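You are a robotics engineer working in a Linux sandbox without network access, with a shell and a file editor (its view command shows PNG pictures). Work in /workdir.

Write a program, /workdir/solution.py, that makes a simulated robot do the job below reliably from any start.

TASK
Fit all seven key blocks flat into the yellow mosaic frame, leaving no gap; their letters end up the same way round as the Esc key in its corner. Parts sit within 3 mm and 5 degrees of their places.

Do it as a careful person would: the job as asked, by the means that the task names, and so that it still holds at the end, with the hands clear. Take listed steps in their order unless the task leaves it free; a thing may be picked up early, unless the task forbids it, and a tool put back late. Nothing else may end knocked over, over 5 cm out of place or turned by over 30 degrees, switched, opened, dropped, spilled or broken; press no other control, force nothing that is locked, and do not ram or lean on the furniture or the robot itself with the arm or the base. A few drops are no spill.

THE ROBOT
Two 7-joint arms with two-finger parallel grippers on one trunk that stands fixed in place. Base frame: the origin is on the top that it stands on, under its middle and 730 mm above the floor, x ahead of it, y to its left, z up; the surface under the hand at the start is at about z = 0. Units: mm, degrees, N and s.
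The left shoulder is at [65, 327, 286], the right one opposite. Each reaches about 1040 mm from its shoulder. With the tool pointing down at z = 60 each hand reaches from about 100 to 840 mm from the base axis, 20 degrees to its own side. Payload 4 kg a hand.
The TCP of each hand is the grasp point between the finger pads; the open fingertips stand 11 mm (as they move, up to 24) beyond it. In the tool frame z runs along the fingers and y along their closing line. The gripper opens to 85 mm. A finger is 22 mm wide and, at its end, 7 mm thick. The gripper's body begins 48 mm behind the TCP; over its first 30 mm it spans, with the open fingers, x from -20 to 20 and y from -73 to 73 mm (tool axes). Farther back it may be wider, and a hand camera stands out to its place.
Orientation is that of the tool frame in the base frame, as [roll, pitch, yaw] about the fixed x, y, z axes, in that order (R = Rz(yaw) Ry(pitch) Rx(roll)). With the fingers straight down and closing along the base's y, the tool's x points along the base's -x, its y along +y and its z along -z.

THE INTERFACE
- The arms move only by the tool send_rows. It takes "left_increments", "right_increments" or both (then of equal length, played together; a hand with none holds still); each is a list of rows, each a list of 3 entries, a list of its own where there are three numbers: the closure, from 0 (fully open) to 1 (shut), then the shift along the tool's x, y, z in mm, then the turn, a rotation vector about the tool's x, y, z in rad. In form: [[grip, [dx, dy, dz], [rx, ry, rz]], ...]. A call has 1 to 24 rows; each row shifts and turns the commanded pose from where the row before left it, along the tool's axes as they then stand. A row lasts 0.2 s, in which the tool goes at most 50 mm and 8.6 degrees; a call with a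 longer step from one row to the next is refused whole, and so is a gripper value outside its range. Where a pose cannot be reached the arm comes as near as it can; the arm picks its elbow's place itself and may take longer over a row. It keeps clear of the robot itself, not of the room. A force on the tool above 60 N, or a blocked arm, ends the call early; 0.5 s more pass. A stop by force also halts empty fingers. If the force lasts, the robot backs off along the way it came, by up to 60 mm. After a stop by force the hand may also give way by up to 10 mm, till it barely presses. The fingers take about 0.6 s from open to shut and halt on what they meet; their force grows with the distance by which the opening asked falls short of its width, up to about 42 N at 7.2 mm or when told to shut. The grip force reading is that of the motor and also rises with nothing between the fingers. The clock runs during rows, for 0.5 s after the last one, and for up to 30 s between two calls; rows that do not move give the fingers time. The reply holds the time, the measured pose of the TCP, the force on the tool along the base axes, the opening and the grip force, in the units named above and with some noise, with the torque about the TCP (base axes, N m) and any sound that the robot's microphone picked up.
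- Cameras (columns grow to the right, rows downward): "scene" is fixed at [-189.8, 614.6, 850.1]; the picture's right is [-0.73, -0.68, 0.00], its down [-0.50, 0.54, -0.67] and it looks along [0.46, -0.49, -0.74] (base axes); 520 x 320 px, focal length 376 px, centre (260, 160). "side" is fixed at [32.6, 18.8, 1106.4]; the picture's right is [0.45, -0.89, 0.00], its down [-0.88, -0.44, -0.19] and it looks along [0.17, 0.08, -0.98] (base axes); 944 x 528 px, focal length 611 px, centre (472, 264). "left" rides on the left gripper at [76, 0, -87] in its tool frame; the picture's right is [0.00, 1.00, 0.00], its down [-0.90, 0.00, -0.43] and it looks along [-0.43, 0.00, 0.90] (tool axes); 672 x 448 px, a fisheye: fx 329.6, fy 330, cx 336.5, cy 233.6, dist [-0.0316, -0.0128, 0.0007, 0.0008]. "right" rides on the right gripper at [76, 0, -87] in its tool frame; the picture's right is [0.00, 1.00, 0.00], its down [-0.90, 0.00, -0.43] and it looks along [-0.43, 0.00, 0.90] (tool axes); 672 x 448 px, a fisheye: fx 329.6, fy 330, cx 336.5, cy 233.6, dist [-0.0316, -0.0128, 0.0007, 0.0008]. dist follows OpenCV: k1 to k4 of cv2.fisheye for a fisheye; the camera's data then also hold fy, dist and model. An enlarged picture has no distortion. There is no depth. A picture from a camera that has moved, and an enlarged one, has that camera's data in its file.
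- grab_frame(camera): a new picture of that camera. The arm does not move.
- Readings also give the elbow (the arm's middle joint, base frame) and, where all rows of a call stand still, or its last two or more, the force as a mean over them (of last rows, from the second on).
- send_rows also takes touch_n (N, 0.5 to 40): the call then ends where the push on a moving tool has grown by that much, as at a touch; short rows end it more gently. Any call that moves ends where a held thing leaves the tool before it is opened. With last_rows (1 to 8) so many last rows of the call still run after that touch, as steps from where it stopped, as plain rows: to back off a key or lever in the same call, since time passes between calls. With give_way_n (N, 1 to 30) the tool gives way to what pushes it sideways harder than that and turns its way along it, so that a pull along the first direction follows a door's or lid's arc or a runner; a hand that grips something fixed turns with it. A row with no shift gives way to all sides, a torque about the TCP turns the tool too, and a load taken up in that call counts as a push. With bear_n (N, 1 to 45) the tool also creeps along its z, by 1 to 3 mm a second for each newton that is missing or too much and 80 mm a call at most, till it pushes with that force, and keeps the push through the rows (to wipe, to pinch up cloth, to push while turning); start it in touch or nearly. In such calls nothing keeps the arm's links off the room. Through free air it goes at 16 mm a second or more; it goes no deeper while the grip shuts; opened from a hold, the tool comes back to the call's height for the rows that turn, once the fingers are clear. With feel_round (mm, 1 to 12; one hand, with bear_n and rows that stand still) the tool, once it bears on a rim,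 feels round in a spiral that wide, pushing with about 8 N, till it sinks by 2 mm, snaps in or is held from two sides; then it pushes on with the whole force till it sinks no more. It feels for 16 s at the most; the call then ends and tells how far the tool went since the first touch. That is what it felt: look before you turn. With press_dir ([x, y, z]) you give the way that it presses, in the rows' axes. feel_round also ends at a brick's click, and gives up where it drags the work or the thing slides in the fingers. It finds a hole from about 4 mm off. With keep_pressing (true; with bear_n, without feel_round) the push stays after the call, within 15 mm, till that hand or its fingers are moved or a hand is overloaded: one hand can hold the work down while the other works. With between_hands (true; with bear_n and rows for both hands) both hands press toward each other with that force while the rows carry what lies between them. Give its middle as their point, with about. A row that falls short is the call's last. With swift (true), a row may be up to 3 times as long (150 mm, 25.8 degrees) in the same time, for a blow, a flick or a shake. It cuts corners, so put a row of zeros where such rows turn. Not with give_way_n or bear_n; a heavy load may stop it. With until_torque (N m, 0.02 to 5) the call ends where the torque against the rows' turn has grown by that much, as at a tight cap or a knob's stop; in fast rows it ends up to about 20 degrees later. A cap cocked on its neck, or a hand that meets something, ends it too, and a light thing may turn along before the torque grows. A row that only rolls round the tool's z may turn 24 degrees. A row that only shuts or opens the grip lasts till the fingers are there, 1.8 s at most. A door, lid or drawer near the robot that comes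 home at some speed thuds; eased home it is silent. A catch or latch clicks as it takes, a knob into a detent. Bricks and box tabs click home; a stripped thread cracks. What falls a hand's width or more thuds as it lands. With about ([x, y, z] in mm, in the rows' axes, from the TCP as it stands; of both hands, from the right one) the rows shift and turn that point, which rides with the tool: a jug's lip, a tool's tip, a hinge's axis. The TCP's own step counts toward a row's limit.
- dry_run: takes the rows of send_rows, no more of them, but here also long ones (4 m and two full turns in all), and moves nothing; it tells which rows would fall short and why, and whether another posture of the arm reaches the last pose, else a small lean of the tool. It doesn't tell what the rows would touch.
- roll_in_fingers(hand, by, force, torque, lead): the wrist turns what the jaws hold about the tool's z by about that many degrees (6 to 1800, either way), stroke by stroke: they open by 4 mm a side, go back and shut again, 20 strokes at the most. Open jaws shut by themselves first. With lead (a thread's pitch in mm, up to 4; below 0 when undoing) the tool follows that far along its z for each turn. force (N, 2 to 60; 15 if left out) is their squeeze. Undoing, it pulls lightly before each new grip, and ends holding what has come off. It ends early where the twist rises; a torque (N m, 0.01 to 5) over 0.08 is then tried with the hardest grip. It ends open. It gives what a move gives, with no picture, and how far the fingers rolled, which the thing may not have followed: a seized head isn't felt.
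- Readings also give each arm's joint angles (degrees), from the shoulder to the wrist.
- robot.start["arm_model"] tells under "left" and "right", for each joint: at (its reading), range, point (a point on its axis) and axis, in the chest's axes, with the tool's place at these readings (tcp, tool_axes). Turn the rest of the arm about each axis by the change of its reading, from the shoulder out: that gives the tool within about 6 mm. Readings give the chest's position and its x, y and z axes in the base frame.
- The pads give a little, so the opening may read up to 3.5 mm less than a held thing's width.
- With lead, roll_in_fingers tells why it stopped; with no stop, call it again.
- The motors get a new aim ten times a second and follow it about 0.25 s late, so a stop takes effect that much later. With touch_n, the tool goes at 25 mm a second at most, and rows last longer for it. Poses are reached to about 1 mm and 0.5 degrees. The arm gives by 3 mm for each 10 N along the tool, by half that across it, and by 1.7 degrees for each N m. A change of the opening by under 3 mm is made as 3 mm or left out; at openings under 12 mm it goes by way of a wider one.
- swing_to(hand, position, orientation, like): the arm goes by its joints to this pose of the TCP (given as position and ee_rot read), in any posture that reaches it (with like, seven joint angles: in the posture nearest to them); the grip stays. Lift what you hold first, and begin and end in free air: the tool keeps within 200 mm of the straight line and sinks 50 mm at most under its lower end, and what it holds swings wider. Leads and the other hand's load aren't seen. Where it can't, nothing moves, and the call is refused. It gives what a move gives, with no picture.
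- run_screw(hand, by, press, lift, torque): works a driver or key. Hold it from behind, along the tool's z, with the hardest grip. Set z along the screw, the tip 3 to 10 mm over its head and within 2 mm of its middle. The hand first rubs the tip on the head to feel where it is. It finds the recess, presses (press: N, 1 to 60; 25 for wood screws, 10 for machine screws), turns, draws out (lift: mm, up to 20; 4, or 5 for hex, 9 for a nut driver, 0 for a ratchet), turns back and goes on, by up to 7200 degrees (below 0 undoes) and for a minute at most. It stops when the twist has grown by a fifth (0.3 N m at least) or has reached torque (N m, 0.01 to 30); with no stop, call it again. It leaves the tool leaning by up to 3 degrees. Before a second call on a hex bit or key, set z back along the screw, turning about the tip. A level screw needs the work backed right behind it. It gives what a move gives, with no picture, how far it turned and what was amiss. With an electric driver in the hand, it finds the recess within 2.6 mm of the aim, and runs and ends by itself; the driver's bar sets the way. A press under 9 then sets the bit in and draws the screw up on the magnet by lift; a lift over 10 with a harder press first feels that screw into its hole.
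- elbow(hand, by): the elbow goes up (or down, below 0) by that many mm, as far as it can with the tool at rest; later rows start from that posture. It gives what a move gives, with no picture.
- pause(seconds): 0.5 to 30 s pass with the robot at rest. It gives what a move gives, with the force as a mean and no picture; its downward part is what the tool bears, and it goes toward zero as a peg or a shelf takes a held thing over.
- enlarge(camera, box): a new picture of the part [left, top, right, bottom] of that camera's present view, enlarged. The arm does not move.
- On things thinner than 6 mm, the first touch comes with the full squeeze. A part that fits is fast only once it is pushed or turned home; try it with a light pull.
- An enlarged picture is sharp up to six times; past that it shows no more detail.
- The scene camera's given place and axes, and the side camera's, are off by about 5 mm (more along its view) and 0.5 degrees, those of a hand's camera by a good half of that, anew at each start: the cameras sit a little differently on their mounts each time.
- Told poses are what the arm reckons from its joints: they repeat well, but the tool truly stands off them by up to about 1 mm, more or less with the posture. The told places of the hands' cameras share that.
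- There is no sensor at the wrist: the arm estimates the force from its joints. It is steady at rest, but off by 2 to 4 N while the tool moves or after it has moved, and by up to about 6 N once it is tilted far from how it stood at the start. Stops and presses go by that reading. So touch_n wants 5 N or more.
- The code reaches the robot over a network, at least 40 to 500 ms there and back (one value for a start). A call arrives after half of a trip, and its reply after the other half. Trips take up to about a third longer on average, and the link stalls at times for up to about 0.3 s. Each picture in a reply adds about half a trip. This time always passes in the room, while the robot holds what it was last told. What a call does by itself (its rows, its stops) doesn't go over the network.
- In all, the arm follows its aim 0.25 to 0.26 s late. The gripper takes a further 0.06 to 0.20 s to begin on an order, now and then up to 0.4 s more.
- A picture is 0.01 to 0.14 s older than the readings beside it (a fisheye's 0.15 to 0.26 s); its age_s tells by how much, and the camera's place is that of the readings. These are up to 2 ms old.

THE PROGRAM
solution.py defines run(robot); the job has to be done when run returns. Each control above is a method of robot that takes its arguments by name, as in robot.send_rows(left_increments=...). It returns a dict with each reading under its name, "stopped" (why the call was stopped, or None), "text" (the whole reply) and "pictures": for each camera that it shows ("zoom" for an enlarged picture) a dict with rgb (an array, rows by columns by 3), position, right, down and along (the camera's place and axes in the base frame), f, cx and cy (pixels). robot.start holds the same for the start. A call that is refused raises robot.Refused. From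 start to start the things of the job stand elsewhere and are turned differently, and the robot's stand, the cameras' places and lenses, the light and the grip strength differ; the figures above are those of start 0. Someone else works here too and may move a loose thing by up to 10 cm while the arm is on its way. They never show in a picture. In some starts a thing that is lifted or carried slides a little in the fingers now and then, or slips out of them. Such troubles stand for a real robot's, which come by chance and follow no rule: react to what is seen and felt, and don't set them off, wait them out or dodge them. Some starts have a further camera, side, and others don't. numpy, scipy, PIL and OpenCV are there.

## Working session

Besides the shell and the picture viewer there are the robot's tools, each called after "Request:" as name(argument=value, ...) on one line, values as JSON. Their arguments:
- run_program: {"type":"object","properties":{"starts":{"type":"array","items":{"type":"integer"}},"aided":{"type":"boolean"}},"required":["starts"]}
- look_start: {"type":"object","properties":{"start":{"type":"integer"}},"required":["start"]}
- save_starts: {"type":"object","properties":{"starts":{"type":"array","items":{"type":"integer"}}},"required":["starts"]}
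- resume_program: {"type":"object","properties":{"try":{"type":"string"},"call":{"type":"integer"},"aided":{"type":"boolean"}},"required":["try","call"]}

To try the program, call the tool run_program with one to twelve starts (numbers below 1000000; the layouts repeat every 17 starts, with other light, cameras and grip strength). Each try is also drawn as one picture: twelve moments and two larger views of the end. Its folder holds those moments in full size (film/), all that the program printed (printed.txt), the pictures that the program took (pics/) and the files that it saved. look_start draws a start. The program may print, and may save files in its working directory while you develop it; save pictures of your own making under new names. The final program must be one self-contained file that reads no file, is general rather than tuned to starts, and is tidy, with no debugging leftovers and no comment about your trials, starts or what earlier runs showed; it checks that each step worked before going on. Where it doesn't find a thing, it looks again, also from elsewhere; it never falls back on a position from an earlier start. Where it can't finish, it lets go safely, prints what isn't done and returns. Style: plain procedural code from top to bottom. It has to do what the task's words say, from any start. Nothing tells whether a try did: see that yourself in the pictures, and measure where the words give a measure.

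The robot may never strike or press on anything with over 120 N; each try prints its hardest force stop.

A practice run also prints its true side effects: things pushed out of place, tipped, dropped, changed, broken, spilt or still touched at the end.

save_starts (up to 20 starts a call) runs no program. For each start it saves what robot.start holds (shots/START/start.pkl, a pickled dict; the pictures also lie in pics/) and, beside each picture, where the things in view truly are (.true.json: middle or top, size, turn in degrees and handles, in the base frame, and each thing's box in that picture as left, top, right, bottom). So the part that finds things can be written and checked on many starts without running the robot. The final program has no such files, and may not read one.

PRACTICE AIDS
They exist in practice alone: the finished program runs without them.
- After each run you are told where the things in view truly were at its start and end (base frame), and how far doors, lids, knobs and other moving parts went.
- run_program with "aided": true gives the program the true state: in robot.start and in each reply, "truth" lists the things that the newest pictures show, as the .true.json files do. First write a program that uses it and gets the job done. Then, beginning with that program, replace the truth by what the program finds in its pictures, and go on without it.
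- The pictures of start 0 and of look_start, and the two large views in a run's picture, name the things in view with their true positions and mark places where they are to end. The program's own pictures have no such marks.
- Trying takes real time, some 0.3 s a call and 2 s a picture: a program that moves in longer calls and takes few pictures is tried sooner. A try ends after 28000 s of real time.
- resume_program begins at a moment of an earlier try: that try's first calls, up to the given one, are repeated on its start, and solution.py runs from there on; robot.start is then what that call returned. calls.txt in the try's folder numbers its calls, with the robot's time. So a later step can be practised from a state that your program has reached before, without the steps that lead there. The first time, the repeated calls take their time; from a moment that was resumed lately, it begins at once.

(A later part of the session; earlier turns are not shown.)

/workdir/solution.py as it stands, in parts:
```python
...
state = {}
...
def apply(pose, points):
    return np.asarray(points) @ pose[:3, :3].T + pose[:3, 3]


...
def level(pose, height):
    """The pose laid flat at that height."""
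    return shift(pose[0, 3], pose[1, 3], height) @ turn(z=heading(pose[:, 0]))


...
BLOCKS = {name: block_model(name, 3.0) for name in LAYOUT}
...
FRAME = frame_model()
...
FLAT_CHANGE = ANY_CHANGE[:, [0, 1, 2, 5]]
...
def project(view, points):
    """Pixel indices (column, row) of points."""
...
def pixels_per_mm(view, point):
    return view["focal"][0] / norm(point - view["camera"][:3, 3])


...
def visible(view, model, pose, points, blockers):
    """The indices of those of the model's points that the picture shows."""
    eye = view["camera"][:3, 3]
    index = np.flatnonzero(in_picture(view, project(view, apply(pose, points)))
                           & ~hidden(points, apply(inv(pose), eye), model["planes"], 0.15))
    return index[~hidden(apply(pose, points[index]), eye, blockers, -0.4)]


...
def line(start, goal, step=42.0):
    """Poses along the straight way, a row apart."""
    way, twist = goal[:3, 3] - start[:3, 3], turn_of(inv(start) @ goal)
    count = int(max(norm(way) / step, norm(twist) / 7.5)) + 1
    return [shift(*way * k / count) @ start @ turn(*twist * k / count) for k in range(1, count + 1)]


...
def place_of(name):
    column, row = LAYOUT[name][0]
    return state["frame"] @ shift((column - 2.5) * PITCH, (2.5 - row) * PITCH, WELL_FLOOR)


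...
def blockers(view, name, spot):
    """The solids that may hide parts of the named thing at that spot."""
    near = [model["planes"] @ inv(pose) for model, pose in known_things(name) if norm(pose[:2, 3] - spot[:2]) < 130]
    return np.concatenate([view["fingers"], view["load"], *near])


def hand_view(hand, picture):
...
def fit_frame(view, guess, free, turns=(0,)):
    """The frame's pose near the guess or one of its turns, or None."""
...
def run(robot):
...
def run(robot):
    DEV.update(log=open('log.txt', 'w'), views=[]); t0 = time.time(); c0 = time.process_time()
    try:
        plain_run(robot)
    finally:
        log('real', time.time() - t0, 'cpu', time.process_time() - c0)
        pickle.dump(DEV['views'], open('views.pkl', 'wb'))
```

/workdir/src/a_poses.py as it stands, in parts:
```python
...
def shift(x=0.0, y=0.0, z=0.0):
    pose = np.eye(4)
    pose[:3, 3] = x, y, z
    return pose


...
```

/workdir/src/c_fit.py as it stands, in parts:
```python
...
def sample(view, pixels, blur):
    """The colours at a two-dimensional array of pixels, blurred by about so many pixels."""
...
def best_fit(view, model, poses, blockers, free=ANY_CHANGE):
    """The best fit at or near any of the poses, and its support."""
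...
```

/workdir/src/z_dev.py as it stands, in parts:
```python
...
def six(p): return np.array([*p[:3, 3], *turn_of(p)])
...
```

View /workdir/runs/008_start0/film.png

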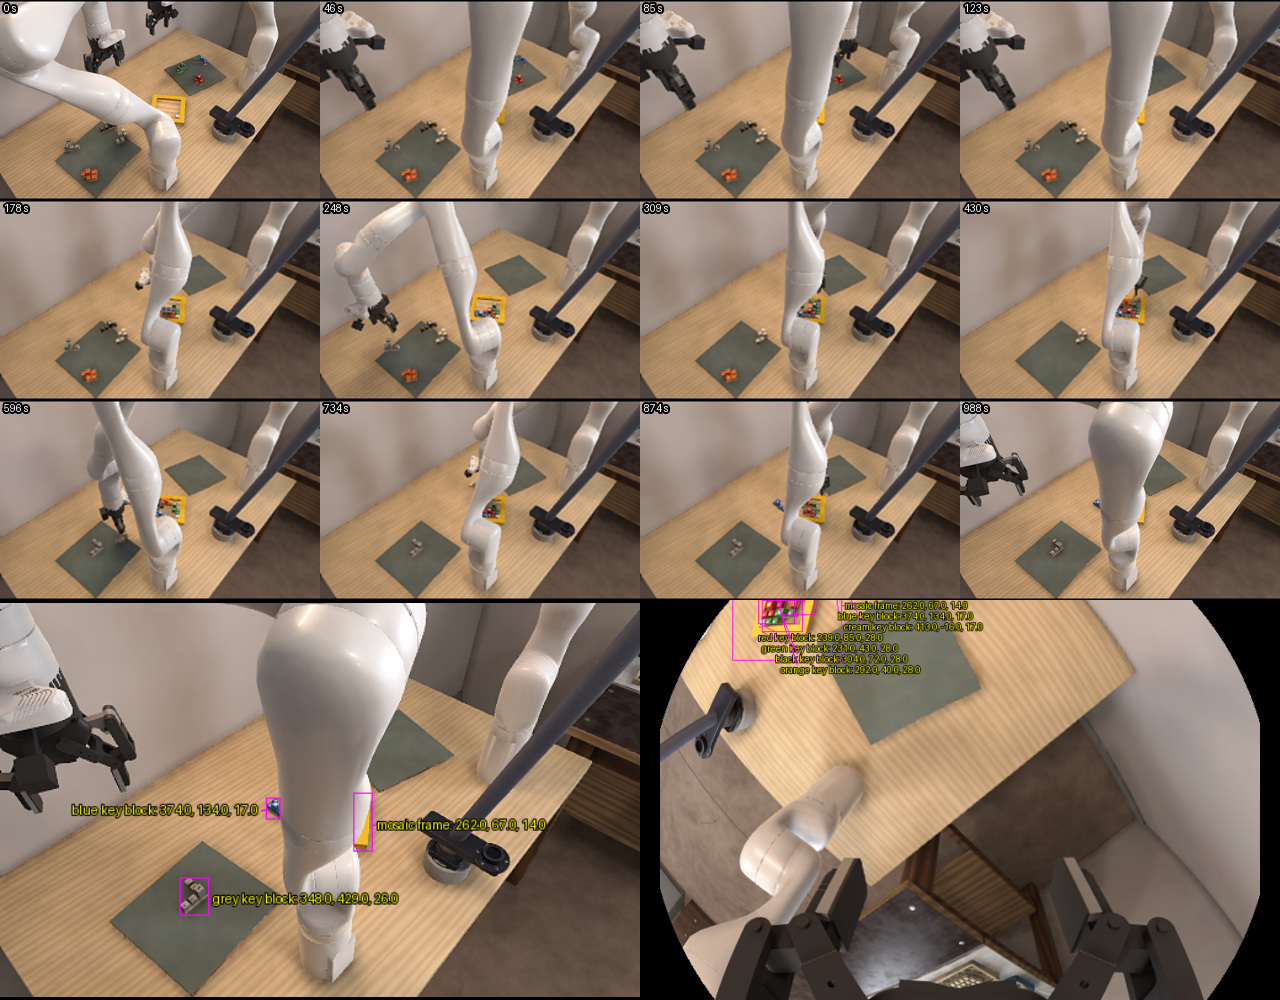

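```bash
cd /workdir/runs/008_start0; grep -E "check |touch \[|felt|SETBACK|held|real" log.txt | grep -v '>' | cut -c1-130 | head -150
```

```text
72.0 held blue 0.72 [ 0.07  0.58 -0.14  0.09  0.61  0.08]
77.8 touch [-0.31  0.18 -0.56 -0.12  0.21 -0.02]
82.3 check blue 0.76 0.73 True 1.66 0.89 [-0.48 -0.26  1.16  0.46 -0.58 -0.05]
104.0 held red 0.70 [ 1.6  -0.25 -0.79 -1.32  0.89 -0.23]
110.0 touch [-0.21  0.11 -1.41 -0.22  0.49 -0.1 ]
114.5 check blue 0.67 0.63 True 2.44 0.60 [ 0.93 -0.29 -0.96 -0.01 -1.54 -0.01]
114.5 check red 0.59 0.55 True 3.11 0.82 [ 0.62  0.06  1.87 -1.2  -2.02 -0.49]
132.8 held green 0.75 [-0.09 -1.09 -0.05  0.56 -0.02  0.14]
138.5 touch [ 0.77  0.25 -0.16  0.26  0.08  0.12]
142.9 check blue 0.69 0.62 True 4.09 0.67 [ 0.8   0.74  3.15  1.61 -1.13 -0.39]
142.9 check red 0.62 0.56 True 4.59 0.97 [ 1.08  0.98  3.91 -0.24 -0.76  0.18]
142.9 check green 0.66 0.66 True 2.66 0.53 [ 0.27  0.95  1.14  1.57 -0.2  -0.41]
203.5 held red 0.70 [-2.6   0.03  1.98 -0.67 -3.69  0.4 ]
209.0 touch [ 0.76 -0.33 -0.91  0.12  0.41 -0.06]
214.0 check red 0.53 0.50 True 3.31 0.81 [-0.54  0.3   2.22 -0.67 -1.75 -0.35]
214.0 check green 0.53 0.51 True 2.05 0.26 [-0.1   0.36  1.86 -0.05 -0.71 -0.16]
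232.2 held blue 0.70 [-0.1   0.47 -0.39 -0.67  0.11  0.12]
238.0 touch [-0.57 -0.32 -0.9   0.03  0.21  0.05]
242.5 check blue 0.66 0.39 True 2.27 0.37 [-0.48 -0.19  1.92  0.97 -0.19 -0.38]
242.5 check red 0.64 0.59 True 2.78 0.68 [ 0.14 -0.57  2.5  -0.35  0.35 -0.31]
242.5 check green 0.67 0.68 True 0.73 0.31 [-0.34 -0.17  0.01 -0.79  0.44  0.1 ]
269.4 held grey 0.60 [-0.45  0.82 -0.65 -1.12  1.08  0.29]
275.2 touch [-0.03  0.46 -0.59 -0.02  0.08  0.14]
279.7 check blue 0.65 0.41 True 3.06 0.90 [-0.36 -0.21  2.7   0.7  -0.37 -0.45]
279.7 check red 0.61 0.58 True 2.69 0.68 [ 0.14 -0.44  2.41 -0.4   0.38 -0.51]
279.7 check green 0.61 0.60 True 2.42 0.49 [ 0.55 -0.08  2.04 -0.56  0.4  -0.37]
279.7 check grey 0.64 0.60 True 3.37 0.58 [ 0.07 -0.66  2.74 -1.82  1.74 -0.09]
298.4 held black 0.71 [0.92 0.44 0.42 0.07 0.05 0.14]
304.1 touch [-0.51 -0.11  0.4  -0.13  0.05  0.15]
308.7 check blue 0.61 0.54 True 3.94 1.11 [-1.36 -0.13  2.67  2.36  0.58  0.81]
308.7 check red 0.60 0.58 True 1.62 0.83 [-0.31 -0.53  0.53  0.62 -1.25 -0.46]
308.7 check green 0.58 0.54 True 2.51 0.50 [-0.24 -0.55  2.13  0.38 -0.15 -0.02]
308.7 check grey 0.65 0.51 True 6.54 1.25 [-0.29 -1.77  5.77 -1.84  1.42 -0.2 ]
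308.7 check black 0.71 0.64 True 1.53 0.58 [ 0.4   0.41  1.02  0.32 -1.57  0.04]
325.1 held blue 0.68 [ 0.47  0.18 -0.1  -0.23  0.66 -0.04]
330.7 touch [-0.04 -0.31 -0.81  0.07  0.06  0.09]
335.2 check blue 0.65 0.61 True 2.06 0.81 [-0.41 -0.01  1.76  0.87 -0.21 -0.39]
335.2 check red 0.63 0.59 True 3.00 0.70 [ 0.11 -0.66  2.63 -0.27  0.56 -0.27]
335.2 check green 0.67 0.66 True 1.63 0.47 [-0.98 -0.28 -0.77 -0.74  1.1  -0.11]
335.2 check black 0.68 0.65 True 1.88 0.70 [ 0.39 -1.05 -0.34 -1.98 -1.16 -0.07]
349.2 held grey 0.63 [ 1.26  0.66  0.93  0.31  0.26 -0.  ]
355.1 touch [-0.06 -0.7   0.21  0.15 -0.04 -0.26]
359.6 check blue 0.65 0.59 True 2.57 0.83 [-0.34 -0.12  2.22  0.14 -0.57 -0.32]
359.6 check red 0.55 0.49 True 2.85 0.79 [ 0.04 -0.05  2.17 -1.21  0.47 -0.36]
359.6 check green 0.60 0.59 True 2.72 0.72 [ 0.29  0.98  1.38  0.67  0.4  -0.83]
359.6 check grey 0.64 0.38 True 3.25 1.02 [ 0.04  1.95  1.84  0.4   0.77 -1.04]
359.6 check black 0.64 0.62 True 1.82 0.57 [ 0.19 -0.56 -1.29  0.43 -0.42 -0.06]
382.1 held orange 0.71 [ 1.54 -0.44 -0.72  2.78 -0.08  0.63]
388.0 touch [-0.34  0.48 -2.55  0.08 -0.16 -0.13]
392.5 check blue 0.62 0.57 True 3.10 1.12 [-1.15  0.43  2.07  2.07  0.53  0.63]
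392.5 check red 0.64 0.52 True 4.14 0.90 [-0.46 -0.6   3.17  1.91 -0.25 -0.84]
392.5 check green 0.64 0.60 True 1.46 1.24 [-0.73  0.07  0.91  0.64 -0.09 -0.77]
392.5 check grey 0.64 0.49 True 5.28 0.89 [-0.47 -0.69  4.77 -1.53  1.26 -0.11]
392.5 check black 0.70 0.67 True 1.70 1.28 [ 0.3   0.82  0.94  0.53 -0.95 -1.06]
392.5 check orange 0.65 0.61 True 3.00 1.36 [-0.47  1.22  2.24  0.47  0.82  0.09]
409.9 held red 0.66 [-1.31  0.54 -0.31 -0.79 -3.38 -0.39]
415.5 touch [-0.09 -0.   -1.5   0.02 -0.38  0.03]
420.4 check blue 0.64 0.49 True 8.17 1.74 [-2.26  0.15  6.07 -0.17  2.15  0.18]
420.4 check red 0.56 0.36 True 6.77 0.62 [-1.29 -0.91  4.54 -0.73  3.9   0.5 ]
420.4 check green 0.50 0.44 True 3.57 0.17 [-0.66 -0.09  3.16 -0.41  0.54 -0.57]
420.4 check black 0.66 0.34 True 2.83 1.19 [ 1.32  1.19 -0.6   0.53 -2.76 -0.67]
420.4 check orange 0.64 0.38 True 4.92 0.92 [-1.2   2.34  3.84 -0.17 -0.46 -0.35]
456.4 SETBACK move_block (green) it has been moved
466.1 SETBACK move_block (green) it has been moved
476.6 SETBACK move_block (green) it has been moved
522.8 held orange 0.63 [ 1.17 -0.12  1.38 -0.35  0.79 -0.09]
528.6 touch [-0.41  0.28 -0.23 -0.36  0.09 -0.44]
533.2 check black 0.69 0.66 True 1.57 1.23 [ 0.52  0.87  0.07  0.12 -1.34 -0.88]
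533.2 check orange 0.63 0.55 True 4.45 1.82 [-0.74  0.11  3.94  0.64  0.7  -0.27]
546.8 held orange 0.67 [ 1.46  0.33  1.15 -1.06  0.76 -0.41]
552.8 touch [ 0.61  0.06 -0.16 -0.35  0.56 -0.04]
557.3 check black 0.65 0.61 True 1.63 1.11 [ 0.54  0.91  0.75  0.27 -1.34 -0.78]
557.3 check orange 0.61 0.60 True 2.23 0.96 [ 0.16 -0.22  2.05  0.37  0.22 -0.46]
614.1 SETBACK move_block (cream) no hand can take it as it lies
621.0 SETBACK move_block (cream) no hand can take it as it lies
628.6 SETBACK move_block (cream) no hand can take it as it lies
650.0 held blue 0.68 [ 0.77  0.23  0.63 -0.09  0.17  0.11]
655.7 touch [-0.27  0.3  -0.29 -0.09  0.16 -0.2 ]
660.2 check blue 0.69 0.66 True 1.70 1.41 [-0.52 -0.81  1.01  0.13 -0.71  0.32]
660.2 check black 0.69 0.64 True 1.42 0.68 [ 0.38 -0.42  0.74  0.79 -0.55 -0.29]
660.2 check orange 0.59 0.59 True 6.67 0.89 [ 1.64  0.26  4.95  0.82 -2.83  0.14]
679.0 held green 0.73 [ 0.73 -0.21  0.09  0.23 -0.07  0.31]
684.9 touch [ 0.22 -0.33 -1.13  0.23  0.33 -0.24]
689.2 check blue 0.68 0.63 True 1.84 1.67 [-0.69 -0.32  0.06  0.69 -1.69 -0.23]
689.2 check green 0.51 0.47 True 3.85 1.07 [ 0.15 -0.19  3.08  1.06 -1.21  0.93]
689.2 check black 0.68 0.59 True 2.91 0.95 [ 1.51 -1.04 -0.15 -1.73 -3.67 -0.1 ]
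689.2 check orange 0.56 0.54 True 5.12 0.67 [-1.47  0.13  4.54  0.64  0.54  0.  ]
705.2 held red 0.66 [-0.18  0.05 -0.99 -0.72  1.26 -0.32]
710.8 touch [-0.02 -0.37 -1.52  0.18 -0.24 -0.04]
715.5 check blue 0.67 0.58 True 3.68 1.34 [ 0.77 -0.65  1.93  1.04 -2.62 -0.96]
715.5 check red 0.61 0.59 True 5.69 1.19 [ 0.21 -1.41  4.11 -0.68 -2.43 -0.69]
715.5 check green 0.52 0.51 True 3.85 1.00 [ 0.17 -0.43  3.36  0.48 -1.4   0.51]
715.5 check black 0.69 0.57 True 2.86 0.93 [ 1.55 -1.04  0.15 -1.8  -3.92 -0.  ]
715.5 check orange 0.64 0.56 True 3.59 0.61 [-0.21 -0.15  2.6   0.31 -1.84  0.05]
734.3 held orange 0.65 [ 0.58 -0.24  1.44 -0.41  0.75 -0.64]
740.3 touch [-0.21 -0.07  0.12 -0.61  0.25 -0.36]
745.0 check red 0.66 0.61 True 3.13 1.19 [ 1.25 -1.11  2.42 -0.51  0.48 -0.4 ]
745.0 check green 0.65 0.63 True 2.66 2.61 [-1.09 -1.09  0.31 -1.29  0.8  -2.08]
745.0 check black 0.70 0.66 True 1.10 0.47 [ 0.55 -0.1   0.46  0.49 -1.18 -0.18]
745.0 check orange 0.66 0.57 True 3.62 1.29 [-0.47 -0.14  3.28  0.2   0.58 -0.27]
758.1 held blue 0.70 [ 0.   -0.13 -0.12  0.28  0.26  0.05]
764.0 touch [ 0.14 -0.8  -0.65 -0.12 -0.24 -0.16]
768.3 check blue 0.66 0.62 True 1.66 0.88 [-0.37  0.04  1.39  0.83 -0.18 -0.09]
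768.3 check red 0.68 0.63 True 3.13 0.62 [ 0.26 -0.93  2.66 -0.34  0.56 -0.12]
768.3 check green 0.63 0.66 True 1.85 1.19 [-1.14 -0.84 -0.84 -0.83  0.69 -0.61]
768.3 check black 0.69 0.63 True 2.35 0.70 [ 0.38 -1.13 -0.94 -2.07 -0.32  0.12]
782.1 held orange 0.67 [ 1.12 -0.23  1.1   1.53  0.97  0.67]
788.2 touch [-0.09 -0.09  0.18 -0.08  0.18 -0.11]
792.7 check blue 0.65 0.59 True 1.92 0.95 [-0.4  -0.01  1.65  0.76 -0.2  -0.12]
792.7 check red 0.69 0.63 True 2.92 0.74 [ 0.17 -0.95  2.4  -0.48  0.59 -0.09]
792.7 check green 0.65 0.65 True 2.08 1.51 [-1.13 -0.6  -0.72  0.13  0.57 -1.18]
792.7 check black 0.63 0.60 True 1.85 0.54 [ 0.78 -0.57 -0.31 -2.01 -1.61 -0.09]
792.7 check orange 0.65 0.57 True 4.74 0.75 [0.15 0.94 4.25 0.3  0.71 0.  ]
806.3 held orange 0.64 [ 1.2   0.69  0.43 -1.88  0.81 -0.24]
811.5 touch [-0.61  0.03 -9.98 -0.28  0.22  0.15]
829.3 felt [ 0.03 -0.5   0.53 -1.07  0.13  0.55]
834.2 check blue 0.67 0.58 True 4.10 1.58 [ 1.69  0.54  3.4   0.81 -0.36 -0.12]
834.2 check red 0.66 0.39 True 4.32 2.75 [ 2.43 -0.28  2.16 -0.37  0.49  2.06]
834.2 check green 0.64 0.31 True 3.73 0.83 [-1.18 -1.44  0.25 -0.08  0.7  -3.92]
834.2 check black 0.66 0.60 True 2.01 1.46 [ 0.67  0.54 -0.14 -1.83 -1.16 -1.42]
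834.2 check orange 0.65 0.22 True 6.57 1.21 [-0.23  3.1   5.04  0.25  0.69 -1.26]
858.4 SETBACK move_block (red) no hand can take it as it lies
864.2 SETBACK move_block (red) no hand can take it as it lies
870.4 SETBACK move_block (red) no hand can take it as it lies
876.3 SETBACK move_block (green) no hand can take it as it lies
882.4 SETBACK move_block (green) no hand can take it as it lies
888.2 SETBACK move_block (green) no hand can take it as it lies
906.3 held orange 0.66 [ 1.32  0.33  0.74 -1.27  0.8  -0.6 ]
912.2 touch [ 0.41  0.68 -0.6  -0.17  0.01 -0.21]
916.7 check black 0.67 0.63 True 1.93 1.20 [ 0.18 -0.81 -0.15 -1.83 -1.16 -1.04]
916.7 check orange 0.61 0.60 True 2.36 0.88 [ 0.03 -0.29  2.13  0.16  0.39 -0.29]
919.5 SETBACK move_block (blue) no hand can take it as it lies
927.5 SETBACK move_block (grey) no hand can take it as it lies
933.4 SETBACK move_block (grey) no hand can take it as it lies
939.6 SETBACK move_block (grey) no hand can take it as it lies
945.5 SETBACK move_block (grey) no hand can take it as it lies
954.0 SETBACK move_block (cream) no hand can take it as it lies
961.9 SETBACK move_block (cream) no hand can take it as it lies
969.7 SETBACK move_block (cream) no hand can take it as it lies
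977.2 SETBACK move_block (cream) no hand can take it as it lies
988.3 real 925.35 cpu 162.75
```

```bash
mkdir -p /workdir/dev2 && cd /workdir/dev2 && cat > u.py <<'EOF'
import sys, pickle, glob
sys.path.insert(0, '/workdir')
import numpy as np, cv2
import solution as S
from solution import *
np.set_printoptions(precision=2, suppress=True, linewidth=250)
def load(run):
    d = sorted(glob.glob(f'/workdir/runs/{run}*'))[0] if not run.startswith('/') else run
    return pickle.load(open(d + '/views.pkl', 'rb'))
def view_of(rec):
    state.update(pickle.loads(pickle.dumps(rec['state']))); state['reading'] = rec['reading']
    p = dict(rec['p']); p['rgb'] = cv2.imdecode(p.pop('png'), 1)
    return hand_view(rec['hand'], p)
def draw(view, things, scale=1.5, cover=None):
    img = cv2.resize(np.uint8(view['image']), None, fx=scale, fy=scale, interpolation=cv2.INTER_CUBIC)[:, :, ::-1].copy()
    for model, pose, col, name in things:
        cov = blockers(view, name, pose[:3, 3]) if cover is None else cover
        idx = visible(view, model, pose, model['points'], cov)
        P = apply(pose, model['points'][idx]); T = model['tangents'][idx] @ pose[:3, :3].T
        a = (project(view, P - T * 0.8) + 0.5) * scale - 0.5; b = (project(view, P + T * 0.8) + 0.5) * scale - 0.5
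        for p, q in zip(a, b): cv2.line(img, tuple(np.int32(p * 16)), tuple(np.int32(q * 16)), col, 1, cv2.LINE_AA, 4)
    return img
def sheet(imgs, cols=2, name='/workdir/dev2/r1.png', size=None):
    if size: imgs = [cv2.resize(i, (size, int(size * i.shape[0] / i.shape[1])), interpolation=cv2.INTER_AREA) for i in imgs]
    h = max(i.shape[0] for i in imgs); w = max(i.shape[1] for i in imgs)
    rows = (len(imgs) + cols - 1) // cols
    out = np.zeros((rows * h, cols * w, 3), np.uint8)
    for k, i in enumerate(imgs): out[k // cols * h:k // cols * h + i.shape[0], k % cols * w:k % cols * w + i.shape[1]] = i
    cv2.imwrite(name, out)
EOF
grep -n "PIC.*check_mosaic" ../runs/008_start0/log.txt | head -14
cat > t1.py <<'EOF'
from u import *
V = load('008')
k = [i for i, r in enumerate(V) if 'check_mosaic' in r['tag'] and abs(r['reading']['clock'] - 392.5) < 1][0]
v = view_of(V[k]); print(v['image'].shape, pixels_per_mm(v, state['frame'][:3,3]))
state['frame'] = level(fit_frame(v, state['frame'], FLAT_CHANGE), 0)
th = [(BLOCKS[n], place_of(n), (0, 255, 0), n) for n in state['placed']] + [(FRAME, state['frame'], (255, 0, 255), 'frame')]
a = draw(v, th, 2.2); b = draw(v, [], 2.2)
h, w = a.shape[:2]; c = (slice(int(h*.22), int(h*.8)), slice(int(w*.22), int(w*.8)))
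sheet([a[c], b[c]])
EOF
python t1.py
```

```text
83:82.3 PIC 17 check_mosaic/track_frame/close_view
113:114.5 PIC 22 check_mosaic/track_frame/close_view
143:142.9 PIC 27 check_mosaic/track_frame/close_view
203:214.0 PIC 37 check_mosaic/track_frame/close_view
233:242.5 PIC 42 check_mosaic/track_frame/close_view
265:279.7 PIC 47 check_mosaic/track_frame/close_view
297:308.7 PIC 52 check_mosaic/track_frame/close_view
330:335.2 PIC 57 check_mosaic/track_frame/close_view
362:359.6 PIC 62 check_mosaic/track_frame/close_view
396:392.5 PIC 67 check_mosaic/track_frame/close_view
431:420.4 PIC 72 check_mosaic/track_frame/close_view
540:533.2 PIC 87 check_mosaic/track_frame/close_view
570:557.3 PIC 92 check_mosaic/track_frame/close_view
662:660.2 PIC 104 check_mosaic/track_frame/close_view
(672, 672, 3) 1.9357411039580195
```

View /workdir/dev2/r1.png

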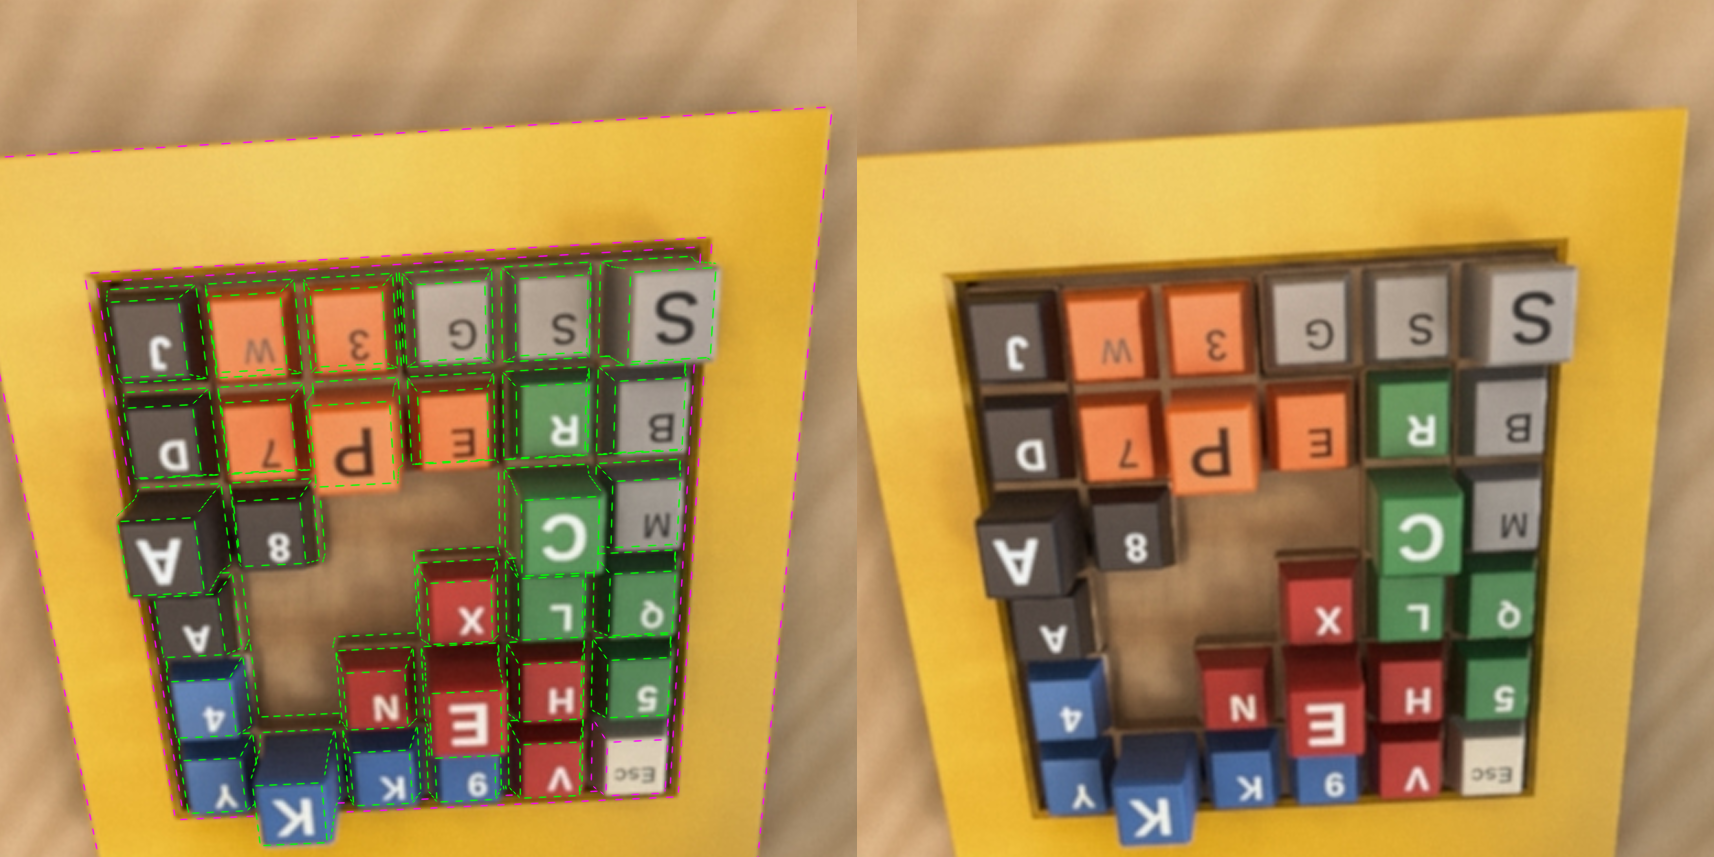

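```bash
cd /workdir/dev2 && cat > t2.py <<'EOF'
from u import *
V = load('008')
orig = S.sample
for gamma in (1.0, 1.6, 2.2):
    def prof(view, edges, step, count):
        pixels, normals, along = edges
        across = pixels[:, None] + np.arange(-count - 3, count + 4)[:, None] * step * normals[:, None]
        colours = sum(sample(view, across + k * along[:, None], step) for k in (-1.2, -0.6, 0, 0.6, 1.2)) / 5
        if MODE == 'rel':
            light = norm(colours[:, 2:-2], axis=2) + 60
        else:
            light = gaussian_filter1d(norm(colours, axis=2), 6, axis=1, mode='nearest')[:, 2:-2] + 60
        contrast = norm(colours[:, 4:] - colours[:, :-4], axis=2) / light
        middle = contrast[:, 1:-1]
        peak = (middle >= contrast[:, :-2]) & (middle > contrast[:, 2:])
        return contrast, peak * middle ** 2 / (middle ** 2 + 0.05 ** 2)
    S.edge_profiles = prof
    for MODE in ('rel', 'smooth'):
        held, seat, loose = [], [], []
        for i, r in enumerate(V):
            if 'measure_load' in r['tag']:
                v = view_of(r); v['image'] = 255 * (v['image'] / 255) ** gamma; name, h = state['load']; tool = r['tool']
                p, s = best_fit(v, BLOCKS[name], [tool @ h], v['fingers'])
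                held.append([*six(inv(tool) @ p @ inv(h) @ shift(z=45)) - [0, 0, 45, 0, 0, 0], s])
            if 'check_mosaic' in r['tag'] and i < 75:
                v = view_of(r); v['image'] = 255 * (v['image'] / 255) ** gamma
                for name in state['placed']:
                    pl = place_of(name); p, s = best_fit(v, BLOCKS[name], [pl], blockers(v, name, pl[:3, 3]))
                    seat.append([*six(inv(pl) @ p), s])
        for t, a in (('held', held), ('seat', seat)):
            print(gamma, MODE, t, len(a), np.mean(a, 0), np.std(a, 0))
EOF
python t2.py
```

```text
1.0 rel held 21 [ 0.46  0.12  0.29 -0.2   0.26  0.01  0.68] [0.98 0.46 0.85 0.98 0.92 0.3  0.04]
1.0 rel seat 40 [-0.45 -0.28  2.4   0.1   0.04 -0.19  0.63] [0.85 0.97 1.59 1.18 1.28 0.41 0.05]
1.0 smooth held 21 [ 0.37  0.07  0.37  0.01 -0.17  0.11  0.68] [1.12 0.49 0.79 0.99 1.41 0.4  0.04]
1.0 smooth seat 40 [-0.52 -0.3   1.69 -0.14 -0.24 -0.12  0.65] [0.82 0.94 1.34 0.86 1.1  0.38 0.05]
1.6 rel held 21 [ 0.41  0.18  0.28 -0.33 -0.08 -0.03  0.69] [1.01 0.48 0.82 0.95 1.1  0.35 0.04]
1.6 rel seat 40 [-0.45 -0.24  1.85  0.05 -0.   -0.21  0.62] [0.7  0.95 1.29 1.02 1.65 0.44 0.06]
1.6 smooth held 21 [ 0.46  0.12  0.18 -0.17 -0.15  0.07  0.68] [1.11 0.51 0.91 0.99 1.47 0.39 0.04]
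1.6 smooth seat 40 [-0.58 -0.21  1.42 -0.04  0.09 -0.13  0.64] [0.78 0.91 1.26 0.68 1.46 0.4  0.06]
2.2 rel held 21 [ 0.45  0.12  0.23 -0.11 -0.1   0.08  0.66] [1.03 0.48 0.83 0.87 1.22 0.38 0.04]
2.2 rel seat 40 [-0.62 -0.21  2.12  0.09  0.11 -0.08  0.61] [0.98 0.99 1.92 1.08 1.54 0.4  0.07]
2.2 smooth held 21 [ 0.54  0.1   0.04 -0.27 -0.16  0.09  0.65] [1.06 0.52 0.96 1.08 1.35 0.3  0.04]
2.2 smooth seat 40 [-0.4  -0.19  1.08 -0.04 -0.49 -0.11  0.6 ] [0.76 0.92 1.09 0.74 1.46 0.3  0.07]
```

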